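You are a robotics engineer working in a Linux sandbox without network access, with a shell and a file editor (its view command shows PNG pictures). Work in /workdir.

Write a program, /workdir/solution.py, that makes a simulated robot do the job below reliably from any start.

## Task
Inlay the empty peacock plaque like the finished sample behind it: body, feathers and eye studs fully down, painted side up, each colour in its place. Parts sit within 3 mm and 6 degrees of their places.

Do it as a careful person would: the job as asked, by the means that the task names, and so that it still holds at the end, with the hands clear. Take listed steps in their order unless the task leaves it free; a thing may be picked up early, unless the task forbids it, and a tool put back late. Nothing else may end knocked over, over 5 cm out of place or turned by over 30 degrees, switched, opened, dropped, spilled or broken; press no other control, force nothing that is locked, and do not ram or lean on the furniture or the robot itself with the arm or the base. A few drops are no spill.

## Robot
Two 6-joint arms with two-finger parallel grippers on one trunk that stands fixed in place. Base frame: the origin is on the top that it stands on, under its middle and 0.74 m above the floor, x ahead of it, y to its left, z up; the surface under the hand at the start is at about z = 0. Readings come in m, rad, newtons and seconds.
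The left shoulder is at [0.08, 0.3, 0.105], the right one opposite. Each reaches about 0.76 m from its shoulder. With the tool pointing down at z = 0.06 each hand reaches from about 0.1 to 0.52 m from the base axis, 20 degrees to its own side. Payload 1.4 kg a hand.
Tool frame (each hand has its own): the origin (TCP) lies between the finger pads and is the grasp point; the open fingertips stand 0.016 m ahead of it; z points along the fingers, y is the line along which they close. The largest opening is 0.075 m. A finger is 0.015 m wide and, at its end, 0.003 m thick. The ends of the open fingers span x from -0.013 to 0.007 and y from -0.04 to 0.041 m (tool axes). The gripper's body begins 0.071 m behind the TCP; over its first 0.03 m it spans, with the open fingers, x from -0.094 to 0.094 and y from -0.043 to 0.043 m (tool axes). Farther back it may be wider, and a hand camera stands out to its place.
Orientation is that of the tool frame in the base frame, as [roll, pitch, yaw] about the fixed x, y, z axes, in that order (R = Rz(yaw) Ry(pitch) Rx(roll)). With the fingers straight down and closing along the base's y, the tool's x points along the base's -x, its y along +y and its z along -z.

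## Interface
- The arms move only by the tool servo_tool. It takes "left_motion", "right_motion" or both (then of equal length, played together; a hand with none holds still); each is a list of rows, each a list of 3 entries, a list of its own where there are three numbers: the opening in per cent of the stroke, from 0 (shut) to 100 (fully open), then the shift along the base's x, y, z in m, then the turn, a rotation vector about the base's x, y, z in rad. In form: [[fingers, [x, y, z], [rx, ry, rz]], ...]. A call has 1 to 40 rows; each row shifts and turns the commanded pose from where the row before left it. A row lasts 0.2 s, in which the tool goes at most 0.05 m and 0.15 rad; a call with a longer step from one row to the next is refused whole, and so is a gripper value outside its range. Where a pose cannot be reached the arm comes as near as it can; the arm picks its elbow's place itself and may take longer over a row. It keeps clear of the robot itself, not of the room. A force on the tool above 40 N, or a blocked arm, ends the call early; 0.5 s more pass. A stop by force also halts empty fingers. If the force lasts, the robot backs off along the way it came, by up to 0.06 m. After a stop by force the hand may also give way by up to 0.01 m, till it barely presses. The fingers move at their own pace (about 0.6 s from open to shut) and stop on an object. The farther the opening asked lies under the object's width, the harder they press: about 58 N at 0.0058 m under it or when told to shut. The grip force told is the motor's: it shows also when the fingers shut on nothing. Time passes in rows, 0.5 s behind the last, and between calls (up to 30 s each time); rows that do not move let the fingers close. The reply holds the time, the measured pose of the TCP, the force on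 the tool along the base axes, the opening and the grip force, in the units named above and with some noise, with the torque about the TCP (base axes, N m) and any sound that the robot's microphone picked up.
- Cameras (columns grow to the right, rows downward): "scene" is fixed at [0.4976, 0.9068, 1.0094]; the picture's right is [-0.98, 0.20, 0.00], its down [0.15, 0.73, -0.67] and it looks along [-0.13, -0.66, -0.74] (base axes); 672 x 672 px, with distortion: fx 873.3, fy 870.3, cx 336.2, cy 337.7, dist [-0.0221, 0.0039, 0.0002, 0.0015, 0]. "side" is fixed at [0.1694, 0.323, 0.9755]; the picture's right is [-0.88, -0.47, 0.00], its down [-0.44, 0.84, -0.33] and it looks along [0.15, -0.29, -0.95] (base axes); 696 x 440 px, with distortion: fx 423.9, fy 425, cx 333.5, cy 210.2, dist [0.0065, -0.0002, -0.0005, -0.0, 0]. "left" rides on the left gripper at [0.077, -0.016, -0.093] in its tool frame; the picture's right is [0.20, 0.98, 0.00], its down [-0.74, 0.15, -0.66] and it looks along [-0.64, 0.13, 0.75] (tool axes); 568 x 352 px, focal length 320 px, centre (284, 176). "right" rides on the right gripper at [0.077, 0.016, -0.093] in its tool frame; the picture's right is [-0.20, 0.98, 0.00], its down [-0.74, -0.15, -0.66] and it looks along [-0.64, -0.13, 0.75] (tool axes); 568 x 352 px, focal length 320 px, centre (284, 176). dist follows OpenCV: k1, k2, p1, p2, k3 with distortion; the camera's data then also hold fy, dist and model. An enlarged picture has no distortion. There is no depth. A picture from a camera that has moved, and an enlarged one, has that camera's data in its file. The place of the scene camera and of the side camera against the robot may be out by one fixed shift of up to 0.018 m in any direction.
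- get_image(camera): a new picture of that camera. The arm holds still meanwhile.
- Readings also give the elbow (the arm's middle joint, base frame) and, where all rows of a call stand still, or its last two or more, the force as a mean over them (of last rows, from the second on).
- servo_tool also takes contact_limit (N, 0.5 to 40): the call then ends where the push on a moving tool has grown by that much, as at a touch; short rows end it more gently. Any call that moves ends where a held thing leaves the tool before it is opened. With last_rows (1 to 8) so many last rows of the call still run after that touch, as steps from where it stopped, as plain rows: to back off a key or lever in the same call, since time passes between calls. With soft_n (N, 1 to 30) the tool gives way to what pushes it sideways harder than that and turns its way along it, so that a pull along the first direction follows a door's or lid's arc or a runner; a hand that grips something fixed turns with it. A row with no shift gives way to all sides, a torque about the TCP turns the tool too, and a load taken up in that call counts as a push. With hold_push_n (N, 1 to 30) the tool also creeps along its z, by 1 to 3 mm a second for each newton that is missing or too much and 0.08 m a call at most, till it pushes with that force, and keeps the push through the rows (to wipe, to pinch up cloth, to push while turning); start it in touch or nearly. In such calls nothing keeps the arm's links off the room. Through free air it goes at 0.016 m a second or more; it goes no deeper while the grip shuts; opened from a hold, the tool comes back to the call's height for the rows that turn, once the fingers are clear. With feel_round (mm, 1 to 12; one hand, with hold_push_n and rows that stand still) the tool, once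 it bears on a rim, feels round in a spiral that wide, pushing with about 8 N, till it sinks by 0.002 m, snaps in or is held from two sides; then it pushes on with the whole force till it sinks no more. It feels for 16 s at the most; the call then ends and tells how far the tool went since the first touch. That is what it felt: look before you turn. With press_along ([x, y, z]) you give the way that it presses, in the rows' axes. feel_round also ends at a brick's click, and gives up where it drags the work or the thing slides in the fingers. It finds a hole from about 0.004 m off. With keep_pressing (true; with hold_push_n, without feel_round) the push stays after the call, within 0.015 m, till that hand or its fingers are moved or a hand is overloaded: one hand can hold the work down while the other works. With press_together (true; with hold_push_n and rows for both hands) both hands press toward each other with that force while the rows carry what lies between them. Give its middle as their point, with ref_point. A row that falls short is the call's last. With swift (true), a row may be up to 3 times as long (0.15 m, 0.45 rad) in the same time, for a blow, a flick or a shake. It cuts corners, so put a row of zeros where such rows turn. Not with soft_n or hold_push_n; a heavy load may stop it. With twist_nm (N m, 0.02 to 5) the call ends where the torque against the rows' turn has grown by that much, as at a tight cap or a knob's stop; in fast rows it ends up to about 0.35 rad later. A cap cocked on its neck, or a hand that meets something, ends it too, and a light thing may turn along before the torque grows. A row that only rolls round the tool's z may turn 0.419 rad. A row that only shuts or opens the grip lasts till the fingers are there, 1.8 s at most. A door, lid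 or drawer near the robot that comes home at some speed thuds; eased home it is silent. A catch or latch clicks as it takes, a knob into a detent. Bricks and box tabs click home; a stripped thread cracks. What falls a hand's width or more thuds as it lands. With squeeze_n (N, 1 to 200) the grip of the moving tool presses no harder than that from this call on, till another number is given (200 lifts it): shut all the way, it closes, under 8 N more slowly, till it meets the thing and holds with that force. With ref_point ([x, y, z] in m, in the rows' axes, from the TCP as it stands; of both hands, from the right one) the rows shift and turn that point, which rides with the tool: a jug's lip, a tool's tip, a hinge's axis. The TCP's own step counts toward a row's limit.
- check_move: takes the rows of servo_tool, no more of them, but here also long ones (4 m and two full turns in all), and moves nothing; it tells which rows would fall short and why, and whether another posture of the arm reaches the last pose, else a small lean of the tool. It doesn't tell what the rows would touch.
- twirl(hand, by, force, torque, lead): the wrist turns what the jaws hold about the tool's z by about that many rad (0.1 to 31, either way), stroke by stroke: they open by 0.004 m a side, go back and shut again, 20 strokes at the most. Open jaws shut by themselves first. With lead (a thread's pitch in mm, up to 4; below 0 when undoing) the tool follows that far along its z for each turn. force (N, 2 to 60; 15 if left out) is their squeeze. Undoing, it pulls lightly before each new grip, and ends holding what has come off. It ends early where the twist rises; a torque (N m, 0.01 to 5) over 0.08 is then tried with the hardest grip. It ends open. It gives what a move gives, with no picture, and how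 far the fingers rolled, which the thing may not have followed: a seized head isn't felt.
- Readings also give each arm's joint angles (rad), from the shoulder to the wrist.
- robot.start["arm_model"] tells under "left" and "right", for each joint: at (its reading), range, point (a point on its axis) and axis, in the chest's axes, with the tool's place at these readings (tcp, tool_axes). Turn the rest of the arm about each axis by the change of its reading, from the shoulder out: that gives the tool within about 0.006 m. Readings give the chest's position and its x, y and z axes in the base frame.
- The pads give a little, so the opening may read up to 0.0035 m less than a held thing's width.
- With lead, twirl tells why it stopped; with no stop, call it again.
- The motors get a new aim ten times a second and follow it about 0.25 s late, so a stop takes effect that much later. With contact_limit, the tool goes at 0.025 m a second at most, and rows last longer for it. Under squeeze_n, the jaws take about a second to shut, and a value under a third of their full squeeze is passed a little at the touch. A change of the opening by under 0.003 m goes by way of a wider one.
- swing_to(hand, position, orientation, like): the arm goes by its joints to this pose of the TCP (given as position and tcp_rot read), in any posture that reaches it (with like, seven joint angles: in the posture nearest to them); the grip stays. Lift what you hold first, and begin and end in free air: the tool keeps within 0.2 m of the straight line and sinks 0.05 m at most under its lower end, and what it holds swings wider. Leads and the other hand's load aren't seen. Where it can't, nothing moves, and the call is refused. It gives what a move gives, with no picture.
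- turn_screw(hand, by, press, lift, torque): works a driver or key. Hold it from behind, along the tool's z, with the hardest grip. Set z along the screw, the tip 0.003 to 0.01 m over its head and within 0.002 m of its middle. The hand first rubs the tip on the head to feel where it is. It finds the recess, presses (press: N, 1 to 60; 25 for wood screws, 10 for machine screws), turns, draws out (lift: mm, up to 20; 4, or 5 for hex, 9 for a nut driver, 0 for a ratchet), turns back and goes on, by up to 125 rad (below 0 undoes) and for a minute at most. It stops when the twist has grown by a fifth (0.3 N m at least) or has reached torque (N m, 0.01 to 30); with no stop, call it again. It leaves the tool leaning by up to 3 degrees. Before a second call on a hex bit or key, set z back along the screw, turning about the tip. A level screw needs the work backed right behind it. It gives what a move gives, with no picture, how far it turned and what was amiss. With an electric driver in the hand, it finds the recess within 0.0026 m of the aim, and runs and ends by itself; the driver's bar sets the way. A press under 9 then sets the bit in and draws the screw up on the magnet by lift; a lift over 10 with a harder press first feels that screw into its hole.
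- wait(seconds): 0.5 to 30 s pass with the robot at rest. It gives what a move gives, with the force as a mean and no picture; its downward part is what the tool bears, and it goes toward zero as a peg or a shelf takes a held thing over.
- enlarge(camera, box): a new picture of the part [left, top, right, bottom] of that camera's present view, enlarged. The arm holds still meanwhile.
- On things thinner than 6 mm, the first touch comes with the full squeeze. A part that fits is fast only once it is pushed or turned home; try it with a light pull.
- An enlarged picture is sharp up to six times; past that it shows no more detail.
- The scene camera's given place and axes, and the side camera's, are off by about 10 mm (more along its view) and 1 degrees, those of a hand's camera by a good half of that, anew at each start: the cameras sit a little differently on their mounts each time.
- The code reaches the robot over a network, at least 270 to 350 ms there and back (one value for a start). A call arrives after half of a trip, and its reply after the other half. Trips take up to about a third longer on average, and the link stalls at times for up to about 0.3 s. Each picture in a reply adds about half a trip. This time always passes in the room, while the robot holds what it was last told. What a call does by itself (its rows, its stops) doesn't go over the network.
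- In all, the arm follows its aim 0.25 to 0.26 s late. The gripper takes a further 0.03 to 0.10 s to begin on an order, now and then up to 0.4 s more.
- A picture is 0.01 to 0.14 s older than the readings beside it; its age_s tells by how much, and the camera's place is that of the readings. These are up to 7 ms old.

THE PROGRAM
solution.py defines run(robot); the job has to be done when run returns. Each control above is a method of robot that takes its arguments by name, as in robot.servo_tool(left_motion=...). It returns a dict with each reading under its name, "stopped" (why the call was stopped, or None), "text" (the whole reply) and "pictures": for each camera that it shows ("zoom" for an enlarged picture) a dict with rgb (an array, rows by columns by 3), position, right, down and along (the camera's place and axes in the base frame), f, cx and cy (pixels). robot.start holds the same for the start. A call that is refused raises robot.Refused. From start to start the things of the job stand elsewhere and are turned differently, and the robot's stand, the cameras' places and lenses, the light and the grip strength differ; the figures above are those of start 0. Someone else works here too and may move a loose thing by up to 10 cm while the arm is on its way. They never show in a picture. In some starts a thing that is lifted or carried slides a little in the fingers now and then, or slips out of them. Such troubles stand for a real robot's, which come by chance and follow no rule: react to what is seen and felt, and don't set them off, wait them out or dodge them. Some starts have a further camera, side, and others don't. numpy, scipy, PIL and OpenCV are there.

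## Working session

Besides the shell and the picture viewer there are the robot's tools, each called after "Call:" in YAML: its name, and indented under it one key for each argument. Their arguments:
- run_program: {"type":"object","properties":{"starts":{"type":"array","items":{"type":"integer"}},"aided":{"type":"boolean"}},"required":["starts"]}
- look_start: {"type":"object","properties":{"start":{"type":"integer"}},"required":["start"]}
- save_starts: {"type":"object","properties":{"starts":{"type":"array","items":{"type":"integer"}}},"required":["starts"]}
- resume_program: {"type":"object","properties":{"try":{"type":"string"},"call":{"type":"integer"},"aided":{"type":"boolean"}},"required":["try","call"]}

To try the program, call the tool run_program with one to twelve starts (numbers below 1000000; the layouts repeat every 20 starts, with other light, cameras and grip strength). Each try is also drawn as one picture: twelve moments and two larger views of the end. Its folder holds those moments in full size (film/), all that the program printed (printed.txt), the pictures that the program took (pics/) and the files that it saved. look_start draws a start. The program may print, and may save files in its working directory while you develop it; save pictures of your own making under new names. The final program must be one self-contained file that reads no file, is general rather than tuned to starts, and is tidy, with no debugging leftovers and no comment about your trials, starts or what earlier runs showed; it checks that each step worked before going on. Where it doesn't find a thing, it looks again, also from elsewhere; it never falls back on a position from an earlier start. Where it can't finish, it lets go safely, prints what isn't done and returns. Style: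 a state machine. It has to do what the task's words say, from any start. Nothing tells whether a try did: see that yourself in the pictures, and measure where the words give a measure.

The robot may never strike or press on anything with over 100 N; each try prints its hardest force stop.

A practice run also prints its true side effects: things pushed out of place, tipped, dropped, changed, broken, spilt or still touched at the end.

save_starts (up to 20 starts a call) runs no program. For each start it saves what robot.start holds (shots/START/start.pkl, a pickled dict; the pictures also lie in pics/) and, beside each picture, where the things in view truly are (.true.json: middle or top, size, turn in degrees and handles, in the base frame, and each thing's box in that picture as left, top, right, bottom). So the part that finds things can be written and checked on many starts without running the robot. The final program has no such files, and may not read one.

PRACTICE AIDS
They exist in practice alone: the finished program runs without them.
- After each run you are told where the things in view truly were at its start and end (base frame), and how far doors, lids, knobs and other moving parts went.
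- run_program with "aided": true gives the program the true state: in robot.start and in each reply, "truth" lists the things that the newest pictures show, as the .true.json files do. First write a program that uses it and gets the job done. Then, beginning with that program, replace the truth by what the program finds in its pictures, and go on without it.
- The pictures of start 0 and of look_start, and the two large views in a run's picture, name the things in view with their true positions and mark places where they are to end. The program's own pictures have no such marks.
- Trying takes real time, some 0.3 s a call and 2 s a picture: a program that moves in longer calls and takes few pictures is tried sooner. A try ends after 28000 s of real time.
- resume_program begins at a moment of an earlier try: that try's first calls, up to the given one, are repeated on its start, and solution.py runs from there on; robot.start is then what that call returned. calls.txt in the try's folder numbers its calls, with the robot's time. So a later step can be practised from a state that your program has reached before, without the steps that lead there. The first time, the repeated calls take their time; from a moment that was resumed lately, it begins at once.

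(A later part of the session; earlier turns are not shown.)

Call:
run_program:
  starts: [320,321,322,323,324,325,326,327,328,329]

```text
start 320: the program ran to its end; ended at 1088 s after 463 calls; force stops 0; side effects: none; picture: runs/030_start320/film.png
truly, at the start (base frame, m): peacock body middle [0.51, -0.184, 0.01], turned -79.0 degrees; tail feather middle [0.497, 0.356, 0.01], turned -11.0 degrees; eye stud middle [0.613, -0.164, 0.016], turned -127.0 degrees; tail feather middle [0.392, -0.159, 0.01], turned -10.0 degrees; eye stud middle [0.337, -0.28, 0.016], turned -71.0 degrees; tail feather middle [0.159, 0.248, 0.01], turned -153.0 degrees; eye stud middle [0.31, -0.166, 0.016], turned -117.0 degrees; tail feather middle [0.213, -0.195, 0.01], turned 154.0 degrees; eye stud middle [0.59, -0.249, 0.016], turned -97.0 degrees; tail feather middle [0.408, 0.341, 0.01], turned 17.0 degrees; eye stud middle [0.25, -0.289, 0.016], turned -54.0 degrees; tail feather middle [0.312, 0.387, 0.01], turned 25.0 degrees; eye stud middle [0.423, -0.345, 0.016], turned -126.0 degrees; lotus petal middle [0.293, 0.499, 0.053], turned -90.0 degrees; empty peacock plaque middle [0.364, 0.08, 0.02], turned -90.0 degrees; plaque jig middle [0.364, 0.08, 0.009], turned -90.0 degrees
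truly, at the end (base frame, m): peacock body middle [0.311, 0.08, 0.03], turned -90.0 degrees; tail feather middle [0.334, 0.179, 0.03], turned -11.0 degrees; eye stud middle [0.337, 0.191, 0.036], turned -46.0 degrees; tail feather middle [0.384, 0.156, 0.03], turned -42.0 degrees; eye stud middle [0.427, 0.05, 0.036], turned -147.0 degrees; tail feather middle [0.385, 0.006, 0.03], turned -137.0 degrees; eye stud middle [0.337, -0.03, 0.036], turned -105.0 degrees; tail feather middle [0.414, 0.053, 0.03], turned -106.0 degrees; eye stud middle [0.393, 0.166, 0.036], turned 13.0 degrees; tail feather middle [0.414, 0.108, 0.03], turned -74.0 degrees; eye stud middle [0.394, -0.004, 0.036], turned 95.0 degrees; tail feather middle [0.335, -0.018, 0.03], turned -169.0 degrees; eye stud middle [0.427, 0.111, 0.036], turned 28.0 degrees; lotus petal middle [0.293, 0.499, 0.053], turned -90.0 degrees; lotus petal middle [0.293, 0.575, 0.053], turned -90.0 degrees; lotus petal middle [0.413, 0.533, 0.053], turned -90.0 degrees

start 321: the program ran to its end; ended at 1081 s after 448 calls; force stops 0; side effects: none; picture: runs/030_start321/film.png
truly, at the start (base frame, m): peacock body middle [0.498, -0.06, 0.01], turned -117.0 degrees; tail feather middle [0.503, 0.425, 0.01], turned 50.0 degrees; eye stud middle [0.524, -0.154, 0.016], turned -69.0 degrees; tail feather middle [0.345, -0.088, 0.01], turned -154.0 degrees; eye stud middle [0.234, -0.13, 0.016], turned -62.0 degrees; tail feather middle [0.162, 0.443, 0.01], turned 8.0 degrees; eye stud middle [0.413, -0.106, 0.016], turned -91.0 degrees; tail feather middle [0.189, -0.039, 0.01], turned -162.0 degrees; eye stud middle [0.594, -0.165, 0.016], turned 41.0 degrees; tail feather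 middle [0.404, 0.441, 0.01], turned 0.0 degrees; eye stud middle [0.117, -0.163, 0.016], turned 0.0 degrees; tail feather middle [0.249, 0.458, 0.01], turned -9.0 degrees; eye stud middle [0.267, -0.078, 0.016], turned -103.0 degrees; empty peacock plaque middle [0.364, 0.18, 0.02], turned -90.0 degrees; plaque jig middle [0.364, 0.18, 0.009], turned -90.0 degrees; finished sample middle [0.586, 0.187, 0.121], turned -89.0 degrees
truly, at the end (base frame, m): peacock body middle [0.311, 0.18, 0.03], turned -90.0 degrees; tail feather middle [0.334, 0.28, 0.03], turned -10.0 degrees; eye stud middle [0.393, 0.096, 0.036], turned -40.0 degrees; tail feather middle [0.384, 0.256, 0.03], turned -43.0 degrees; eye stud middle [0.392, 0.264, 0.036], turned -118.0 degrees; tail feather middle [0.384, 0.106, 0.03], turned -138.0 degrees; eye stud middle [0.337, 0.069, 0.036], turned 129.0 degrees; tail feather middle [0.413, 0.153, 0.03], turned -106.0 degrees; eye stud middle [0.424, 0.149, 0.036], turned 103.0 degrees; tail feather middle [0.414, 0.208, 0.03], turned -74.0 degrees; eye stud middle [0.336, 0.292, 0.036], turned -47.0 degrees; tail feather middle [0.334, 0.081, 0.03], turned -170.0 degrees; eye stud middle [0.426, 0.211, 0.036], turned 22.0 degrees; lotus petal middle [0.293, 0.599, 0.053], turned -90.0 degrees; lotus petal middle [0.293, 0.675, 0.053], turned -90.0 degrees; lotus petal middle [0.413, 0.633, 0.053], turned -90.0 degrees
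the green part is not where it was

start 322: the program ran to its end; ended at 1028 s after 447 calls; force stops 0; side effects: none; picture: runs/030_start322/film.png
truly, at the start (base frame, m): peacock body middle [0.549, -0.223, 0.01], turned -89.0 degrees; tail feather middle [0.542, 0.315, 0.01], turned 24.0 degrees; eye stud middle [0.464, -0.253, 0.016], turned -72.0 degrees; tail feather middle [0.378, -0.227, 0.01], turned 82.0 degrees; eye stud middle [0.265, -0.311, 0.016], turned -62.0 degrees; tail feather middle [0.145, 0.284, 0.01], turned 1.0 degrees; eye stud middle [0.361, -0.286, 0.016], turned -107.0 degrees; tail feather middle [0.137, -0.139, 0.01], turned -31.0 degrees; eye stud middle [0.471, -0.373, 0.016], turned -91.0 degrees; tail feather middle [0.441, 0.301, 0.01], turned -174.0 degrees; eye stud middle [0.208, -0.335, 0.016], turned -59.0 degrees; tail feather middle [0.284, 0.274, 0.01], turned -9.0 degrees; eye stud middle [0.429, -0.303, 0.016], turned 132.0 degrees; lotus petal middle [0.293, 0.449, 0.053], turned -90.0 degrees; lotus petal middle [0.413, 0.483, 0.053], turned -90.0 degrees; petal rack middle [0.347, 0.525, 0.014], turned -90.0 degrees
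truly, at the end (base frame, m): peacock body middle [0.311, 0.031, 0.03], turned -90.0 degrees; tail feather middle [0.334, 0.129, 0.03], turned -10.0 degrees; eye stud middle [0.336, 0.141, 0.036], turned -6.0 degrees; tail feather middle [0.334, -0.068, 0.03], turned -170.0 degrees; eye stud middle [0.425, 0.0, 0.036], turned -136.0 degrees; tail feather middle [0.414, 0.059, 0.03], turned -74.0 degrees; eye stud middle [0.427, 0.063, 0.036], turned -124.0 degrees; tail feather middle [0.414, 0.003, 0.03], turned -106.0 degrees; eye stud middle [0.392, 0.115, 0.036], turned -40.0 degrees; tail feather middle [0.385, -0.044, 0.03], turned -138.0 degrees; eye stud middle [0.393, -0.054, 0.036], turned -94.0 degrees; tail feather middle [0.384, 0.106, 0.03], turned -42.0 degrees; eye stud middle [0.336, -0.08, 0.036], turned 173.0 degrees; lotus petal middle [0.293, 0.449, 0.053], turned -90.0 degrees; lotus petal middle [0.293, 0.525, 0.053], turned -90.0 degrees; lotus petal middle [0.413, 0.483, 0.053], turned -90.0 degrees

start 323: the program ran to its end; ended at 1128 s after 488 calls; force stops 0; side effects: none; picture: runs/030_start323/film.png
truly, at the start (base frame, m): peacock body middle [0.607, -0.113, 0.01], turned -86.0 degrees; tail feather middle [0.514, 0.367, 0.01], turned -21.0 degrees; eye stud middle [0.442, -0.145, 0.016], turned -51.0 degrees; tail feather middle [0.34, -0.202, 0.01], turned -163.0 degrees; eye stud middle [0.465, -0.241, 0.016], turned 29.0 degrees; tail feather middle [0.226, 0.329, 0.01], turned -146.0 degrees; eye stud middle [0.522, -0.172, 0.016], turned -61.0 degrees; tail feather middle [0.16, -0.075, 0.01], turned -109.0 degrees; eye stud middle [0.526, -0.24, 0.016], turned -74.0 degrees; tail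 feather middle [0.418, 0.357, 0.01], turned 11.0 degrees; eye stud middle [0.269, -0.305, 0.016], turned -121.0 degrees; tail feather middle [0.321, 0.371, 0.01], turned -21.0 degrees; eye stud middle [0.43, -0.285, 0.016], turned -68.0 degrees; lotus petal middle [0.293, 0.499, 0.053], turned -90.0 degrees; empty peacock plaque middle [0.364, 0.08, 0.02], turned -90.0 degrees; plaque jig middle [0.364, 0.08, 0.009], turned -90.0 degrees
truly, at the end (base frame, m): peacock body middle [0.311, 0.08, 0.03], turned -90.0 degrees; tail feather middle [0.415, 0.054, 0.03], turned -105.0 degrees; eye stud middle [0.336, 0.192, 0.036], turned 61.0 degrees; tail feather middle [0.335, -0.018, 0.03], turned -169.0 degrees; eye stud middle [0.392, 0.166, 0.036], turned 151.0 degrees; tail feather middle [0.414, 0.109, 0.03], turned -74.0 degrees; eye stud middle [0.425, 0.112, 0.036], turned -103.0 degrees; tail feather middle [0.334, 0.18, 0.03], turned -9.0 degrees; eye stud middle [0.427, 0.051, 0.036], turned -179.0 degrees; tail feather middle [0.385, 0.007, 0.03], turned -137.0 degrees; eye stud middle [0.393, -0.001, 0.036], turned 174.0 degrees; tail feather middle [0.384, 0.156, 0.03], turned -42.0 degrees; eye stud middle [0.338, -0.03, 0.036], turned -31.0 degrees; lotus petal middle [0.293, 0.499, 0.053], turned -90.0 degrees; lotus petal middle [0.293, 0.575, 0.053], turned -90.0 degrees; lotus petal middle [0.413, 0.533, 0.053], turned -90.0 degrees
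grip: the hand met something

start 324: the program ran to its end; ended at 1232 s after 503 calls; force stops 0; side effects: none; picture: runs/030_start324/film.png
truly, at the start (base frame, m): peacock body middle [0.425, -0.066, 0.01], turned 37.0 degrees; tail feather middle [0.47, 0.491, 0.01], turned -1.0 degrees; eye stud middle [0.575, -0.034, 0.016], turned -62.0 degrees; tail feather middle [0.338, -0.106, 0.01], turned -179.0 degrees; eye stud middle [0.319, -0.203, 0.016], turned -135.0 degrees; tail feather middle [0.147, 0.457, 0.01], turned 78.0 degrees; eye stud middle [0.505, -0.111, 0.016], turned -81.0 degrees; tail feather middle [0.183, -0.074, 0.01], turned -160.0 degrees; eye stud middle [0.351, -0.257, 0.016], turned -102.0 degrees; tail feather middle [0.395, 0.435, 0.01], turned -1.0 degrees; eye stud middle [0.263, -0.152, 0.016], turned -84.0 degrees; tail feather middle [0.276, 0.415, 0.01], turned -37.0 degrees; eye stud middle [0.451, -0.164, 0.016], turned 46.0 degrees; empty peacock plaque middle [0.364, 0.18, 0.02], turned -90.0 degrees; plaque jig middle [0.364, 0.18, 0.009], turned -90.0 degrees; finished sample middle [0.637, 0.232, 0.121], turned -91.0 degrees
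truly, at the end (base frame, m): peacock body middle [0.309, 0.179, 0.03], turned -90.0 degrees; tail feather middle [0.413, 0.151, 0.03], turned -106.0 degrees; eye stud middle [0.392, 0.096, 0.036], turned -5.0 degrees; tail feather middle [0.334, 0.08, 0.03], turned -169.0 degrees; eye stud middle [0.425, 0.147, 0.036], turned -28.0 degrees; tail feather middle [0.383, 0.105, 0.03], turned -138.0 degrees; eye stud middle [0.336, 0.068, 0.036], turned -53.0 degrees; eye stud middle [0.392, 0.263, 0.036], turned 8.0 degrees; tail feather middle [0.413, 0.207, 0.03], turned -74.0 degrees; eye stud middle [0.336, 0.291, 0.036], turned -122.0 degrees; tail feather middle [0.384, 0.254, 0.03], turned -43.0 degrees; eye stud middle [0.425, 0.21, 0.036], turned 81.0 degrees; lotus petal middle [0.293, 0.599, 0.053], turned -90.0 degrees; lotus petal middle [0.293, 0.675, 0.053], turned -90.0 degrees; lotus petal middle [0.413, 0.633, 0.053], turned -90.0 degrees; empty peacock plaque middle [0.363, 0.179, 0.02], turned -90.0 degrees
the blue part is not where it was

start 325: the program ran to its end; ended at 1140 s after 479 calls; force stops 0; side effects: none; picture: runs/030_start325/film.png
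truly, at the start (base frame, m): peacock body middle [0.419, -0.12, 0.01], turned -91.0 degrees; tail feather middle [0.555, 0.402, 0.01], turned -14.0 degrees; eye stud middle [0.527, -0.186, 0.016], turned -89.0 degrees; tail feather middle [0.326, -0.137, 0.01], turned -177.0 degrees; eye stud middle [0.299, -0.288, 0.016], turned -115.0 degrees; tail feather middle [0.165, 0.397, 0.01], turned -17.0 degrees; eye stud middle [0.488, -0.17, 0.016], turned -87.0 degrees; tail feather middle [0.159, -0.002, 0.01], turned -172.0 degrees; eye stud middle [0.587, -0.196, 0.016], turned 83.0 degrees; tail feather middle [0.478, 0.396, 0.01], turned 16.0 degrees; eye stud middle [0.365, -0.246, 0.016], turned -153.0 degrees; tail feather middle [0.291, 0.364, 0.01], turned 3.0 degrees; eye stud middle [0.458, -0.268, 0.016], turned -96.0 degrees; empty peacock plaque middle [0.364, 0.13, 0.02], turned -90.0 degrees; plaque jig middle [0.364, 0.13, 0.009], turned -90.0 degrees; finished sample middle [0.629, 0.152, 0.121], turned -83.0 degrees
truly, at the end (base frame, m): peacock body middle [0.311, 0.131, 0.03], turned -90.0 degrees; tail feather middle [0.335, 0.229, 0.03], turned -9.0 degrees; eye stud middle [0.392, 0.047, 0.036], turned -66.0 degrees; tail feather middle [0.334, 0.031, 0.03], turned -170.0 degrees; eye stud middle [0.392, 0.214, 0.036], turned 7.0 degrees; tail feather middle [0.414, 0.158, 0.03], turned -74.0 degrees; eye stud middle [0.337, 0.019, 0.036], turned -32.0 degrees; tail feather middle [0.414, 0.103, 0.03], turned -106.0 degrees; eye stud middle [0.426, 0.099, 0.036], turned 112.0 degrees; tail feather middle [0.384, 0.056, 0.03], turned -138.0 degrees; eye stud middle [0.336, 0.241, 0.036], turned -31.0 degrees; tail feather middle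 [0.384, 0.206, 0.03], turned -42.0 degrees; eye stud middle [0.425, 0.161, 0.036], turned 25.0 degrees; lotus petal middle [0.293, 0.549, 0.053], turned -90.0 degrees; lotus petal middle [0.293, 0.625, 0.053], turned -90.0 degrees; lotus petal middle [0.413, 0.583, 0.053], turned -90.0 degrees

start 326: the program ran to its end; ended at 1002 s after 419 calls; force stops 0; side effects: none; picture: runs/030_start326/film.png
truly, at the start (base frame, m): peacock body middle [0.623, -0.134, 0.01], turned 154.0 degrees; tail feather middle [0.496, 0.336, 0.01], turned 16.0 degrees; eye stud middle [0.517, -0.267, 0.016], turned -100.0 degrees; tail feather middle [0.464, -0.216, 0.01], turned 172.0 degrees; eye stud middle [0.356, -0.367, 0.016], turned -116.0 degrees; tail feather middle [0.226, 0.288, 0.01], turned -4.0 degrees; eye stud middle [0.408, -0.206, 0.016], turned -114.0 degrees; tail feather middle [0.328, -0.22, 0.01], turned -146.0 degrees; eye stud middle [0.515, -0.365, 0.016], turned 11.0 degrees; tail feather middle [0.42, 0.313, 0.01], turned 0.0 degrees; eye stud middle [0.225, -0.294, 0.016], turned -98.0 degrees; tail feather middle [0.349, 0.301, 0.01], turned 5.0 degrees; eye stud middle [0.292, -0.34, 0.016], turned -65.0 degrees; lotus petal middle [0.293, 0.449, 0.053], turned -90.0 degrees; lotus petal middle [0.413, 0.483, 0.053], turned -90.0 degrees; petal rack middle [0.347, 0.525, 0.014], turned -90.0 degrees
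truly, at the end (base frame, m): peacock body middle [0.311, 0.03, 0.03], turned -90.0 degrees; tail feather middle [0.335, 0.13, 0.03], turned -9.0 degrees; eye stud middle [0.392, -0.053, 0.036], turned -44.0 degrees; tail feather middle [0.334, -0.068, 0.03], turned -170.0 degrees; eye stud middle [0.427, -0.001, 0.036], turned 48.0 degrees; tail feather middle [0.414, 0.058, 0.03], turned -75.0 degrees; eye stud middle [0.336, -0.08, 0.036], turned -89.0 degrees; tail feather middle [0.414, 0.003, 0.03], turned -106.0 degrees; eye stud middle [0.394, 0.115, 0.036], turned -76.0 degrees; tail feather middle [0.384, -0.043, 0.03], turned -138.0 degrees; eye stud middle [0.338, 0.143, 0.036], turned -151.0 degrees; tail feather middle [0.385, 0.106, 0.03], turned -42.0 degrees; eye stud middle [0.426, 0.062, 0.036], turned -126.0 degrees; lotus petal middle [0.293, 0.449, 0.053], turned -90.0 degrees; lotus petal middle [0.293, 0.525, 0.053], turned -90.0 degrees; lotus petal middle [0.293, 0.601, 0.053], turned -90.0 degrees
the yellow part is not where it was

start 327: the program ran to its end; ended at 1072 s after 463 calls; force stops 0; side effects: none; picture: runs/030_start327/film.png
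truly, at the start (base frame, m): peacock body middle [0.561, -0.167, 0.01], turned -143.0 degrees; tail feather middle [0.481, 0.304, 0.01], turned 25.0 degrees; eye stud middle [0.47, -0.293, 0.016], turned -65.0 degrees; tail feather middle [0.399, -0.214, 0.01], turned 169.0 degrees; eye stud middle [0.371, -0.352, 0.016], turned 78.0 degrees; tail feather middle [0.228, 0.308, 0.01], turned 11.0 degrees; eye stud middle [0.313, -0.225, 0.016], turned -128.0 degrees; tail feather middle [0.163, -0.117, 0.01], turned 174.0 degrees; eye stud middle [0.485, -0.343, 0.016], turned -120.0 degrees; tail feather middle [0.402, 0.274, 0.01], turned 0.0 degrees; eye stud middle [0.15, -0.303, 0.016], turned -55.0 degrees; tail feather middle [0.338, 0.342, 0.01], turned -6.0 degrees; eye stud middle [0.548, -0.258, 0.016], turned -170.0 degrees; lotus petal middle [0.293, 0.449, 0.053], turned -90.0 degrees; lotus petal middle [0.413, 0.483, 0.053], turned -90.0 degrees; petal rack middle [0.347, 0.525, 0.014], turned -90.0 degrees
truly, at the end (base frame, m): peacock body middle [0.311, 0.03, 0.03], turned -90.0 degrees; tail feather middle [0.335, 0.129, 0.03], turned -10.0 degrees; eye stud middle [0.337, 0.141, 0.036], turned 2.0 degrees; tail feather middle [0.334, -0.069, 0.03], turned -170.0 degrees; eye stud middle [0.426, -0.002, 0.036], turned -117.0 degrees; tail feather middle [0.414, 0.057, 0.03], turned -74.0 degrees; eye stud middle [0.337, -0.082, 0.036], turned -105.0 degrees; tail feather middle [0.414, 0.002, 0.03], turned -107.0 degrees; eye stud middle [0.393, 0.113, 0.036], turned -179.0 degrees; tail feather middle [0.385, -0.045, 0.03], turned -138.0 degrees; eye stud middle [0.393, -0.054, 0.036], turned 120.0 degrees; tail feather middle [0.384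, 0.104, 0.03], turned -42.0 degrees; eye stud middle [0.426, 0.06, 0.036], turned -110.0 degrees; lotus petal middle [0.293, 0.449, 0.053], turned -90.0 degrees; lotus petal middle [0.293, 0.525, 0.053], turned -90.0 degrees; lotus petal middle [0.413, 0.483, 0.053], turned -90.0 degrees
the purple part is not where it was
grip: the right arm fell short of a pose
the yellow part is not where it was
align: feather 2 is not down in its seat

start 328: the program ran to its end; ended at 969 s after 418 calls; force stops 0; side effects: none; picture: runs/030_start328/film.png
truly, at the start (base frame, m): peacock body middle [0.43, -0.176, 0.01], turned -130.0 degrees; tail feather middle [0.57, 0.344, 0.01], turned 20.0 degrees; eye stud middle [0.522, -0.138, 0.016], turned -22.0 degrees; tail feather middle [0.343, -0.194, 0.01], turned 179.0 degrees; eye stud middle [0.459, -0.26, 0.016], turned -99.0 degrees; tail feather middle [0.205, 0.317, 0.01], turned 22.0 degrees; eye stud middle [0.325, -0.272, 0.016], turned -118.0 degrees; tail feather middle [0.273, -0.187, 0.01], turned 173.0 degrees; eye stud middle [0.549, -0.296, 0.016], turned -125.0 degrees; tail feather middle [0.423, 0.381, 0.01], turned 29.0 degrees; eye stud middle [0.166, -0.196, 0.016], turned -110.0 degrees; tail feather middle [0.312, 0.327, 0.01], turned -8.0 degrees; eye stud middle [0.363, -0.339, 0.016], turned -110.0 degrees; lotus petal middle [0.293, 0.499, 0.053], turned -90.0 degrees; empty peacock plaque middle [0.364, 0.08, 0.02], turned -90.0 degrees; lotus petal middle [0.413, 0.533, 0.053], turned -90.0 degrees
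truly, at the end (base frame, m): peacock body middle [0.311, 0.081, 0.03], turned -90.0 degrees; tail feather middle [0.334, 0.18, 0.03], turned -10.0 degrees; eye stud middle [0.393, -0.003, 0.036], turned 8.0 degrees; tail feather middle [0.334, -0.018, 0.03], turned -170.0 degrees; eye stud middle [0.426, 0.051, 0.036], turned 127.0 degrees; tail feather middle [0.413, 0.109, 0.03], turned -74.0 degrees; eye stud middle [0.425, 0.112, 0.036], turned 34.0 degrees; tail feather middle [0.414, 0.054, 0.03], turned -106.0 degrees; eye stud middle [0.391, 0.165, 0.036], turned 90.0 degrees; tail feather middle [0.384, 0.006, 0.03], turned -138.0 degrees; eye stud middle [0.336, 0.193, 0.036], turned -73.0 degrees; tail feather middle [0.383, 0.155, 0.03], turned -42.0 degrees; eye stud middle [0.336, -0.031, 0.036], turned -68.0 degrees; lotus petal middle [0.293, 0.499, 0.053], turned -90.0 degrees; lotus petal middle [0.293, 0.575, 0.053], turned -90.0 degrees; lotus petal middle [0.413, 0.533, 0.053], turned -90.0 degrees

start 329: the program ran to its end; ended at 1042 s after 445 calls; force stops 0; side effects: none; picture: runs/030_start329/film.png
truly, at the start (base frame, m): peacock body middle [0.511, -0.136, 0.01], turned -78.0 degrees; tail feather middle [0.494, 0.411, 0.01], turned 18.0 degrees; eye stud middle [0.536, -0.07, 0.016], turned -80.0 degrees; tail feather middle [0.355, -0.12, 0.01], turned -138.0 degrees; eye stud middle [0.267, -0.15, 0.016], turned -93.0 degrees; tail feather middle [0.184, 0.334, 0.01], turned 25.0 degrees; eye stud middle [0.335, -0.236, 0.016], turned -64.0 degrees; tail feather middle [0.126, -0.036, 0.01], turned 146.0 degrees; eye stud middle [0.513, -0.292, 0.016], turned 61.0 degrees; tail feather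 middle [0.394, 0.416, 0.01], turned -3.0 degrees; eye stud middle [0.141, -0.174, 0.016], turned -101.0 degrees; tail feather middle [0.313, 0.405, 0.01], turned 6.0 degrees; eye stud middle [0.439, -0.281, 0.016], turned 26.0 degrees; empty peacock plaque middle [0.364, 0.13, 0.02], turned -90.0 degrees; plaque jig middle [0.364, 0.13, 0.009], turned -90.0 degrees; finished sample middle [0.637, 0.244, 0.121], turned -91.0 degrees
truly, at the end (base frame, m): peacock body middle [0.311, 0.131, 0.03], turned -90.0 degrees; tail feather middle [0.335, 0.23, 0.03], turned -9.0 degrees; eye stud middle [0.392, 0.047, 0.036], turned -52.0 degrees; tail feather middle [0.384, 0.205, 0.03], turned -41.0 degrees; eye stud middle [0.392, 0.215, 0.036], turned -105.0 degrees; tail feather middle [0.384, 0.056, 0.03], turned -138.0 degrees; eye stud middle [0.337, 0.02, 0.036], turned -87.0 degrees; tail feather middle [0.415, 0.103, 0.03], turned -106.0 degrees; eye stud middle [0.427, 0.1, 0.036], turned 153.0 degrees; tail feather middle [0.413, 0.158, 0.03], turned -75.0 degrees; tail feather middle [0.335, 0.033, 0.03], turned -170.0 degrees; eye stud middle [0.426, 0.161, 0.036], turned 130.0 degrees; lotus petal middle [0.293, 0.549, 0.053], turned -90.0 degrees; lotus petal middle [0.413, 0.583, 0.053], turned -90.0 degrees; petal rack middle [0.347, 0.625, 0.014], turned -90.0 degrees; lotus petal middle [0.413, 0.667, 0.053], turned -90.0 degrees
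the pink part is not where it was
```

```bash
cd /workdir && cmp solution.py final_030.py && echo same; ls runs | tail -12; cat ends.py; python3 ends.py f30a '030_start32[0-4]'; python3 ends.py f30b '030_start32[5-9]'; ls -la viz/f30*; for d in runs/030_*; do echo $d; cat $d/printed.txt; done
```

```text
same
029_start318
029_start319
030_start320
030_start321
030_start322
030_start323
030_start324
030_start325
030_start326
030_start327
030_start328
030_start329
"""ends.py NAME RUNGLOB... : end frame crop + last hand pictures"""
import sys,glob,os
from PIL import Image,ImageDraw
name=sys.argv[1]
runs=[r for g in sys.argv[2:] for r in sorted(glob.glob('runs/'+g))]
W,H=426,264
sheet=Image.new('RGB',(3*W+0,H*len(runs)))
for i,r in enumerate(runs):
    f=sorted(glob.glob(r+'/film/11_*'))[0]
    im=Image.open(f).convert('RGB').crop((225,90,405,250)).resize((int(H*180/160),H),Image.LANCZOS)
    sheet.paste(im,(0,i*H))
    pics=sorted((p for p in glob.glob(r+'/pics/*.png') if 'zoom' not in p),key=lambda p:int(os.path.basename(p).split('_')[0]))
    for j,p in enumerate(pics[-2:]):
        sheet.paste(Image.open(p).convert('RGB').resize((W,H),Image.LANCZOS),((j+1)*W,i*H))
    ImageDraw.Draw(sheet).text((305,i*H+4),r[5:],fill='yellow')
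sheet.save('viz/'+name+'.png')
-rw-r--r-- 1 agent agent 2021045 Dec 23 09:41 viz/f30a.png
-rw-r--r-- 1 agent agent 2070052 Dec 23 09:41 viz/f30b.png
runs/030_start320
runs/030_start321
the green part is not where it was
runs/030_start322
runs/030_start323
grip: the hand met something
runs/030_start324
the blue part is not where it was
runs/030_start325
runs/030_start326
the yellow part is not where it was
runs/030_start327
the purple part is not where it was
grip: the right arm fell short of a pose
the yellow part is not where it was
align: feather 2 is not down in its seat
runs/030_start328
runs/030_start329
the pink part is not where it was
```

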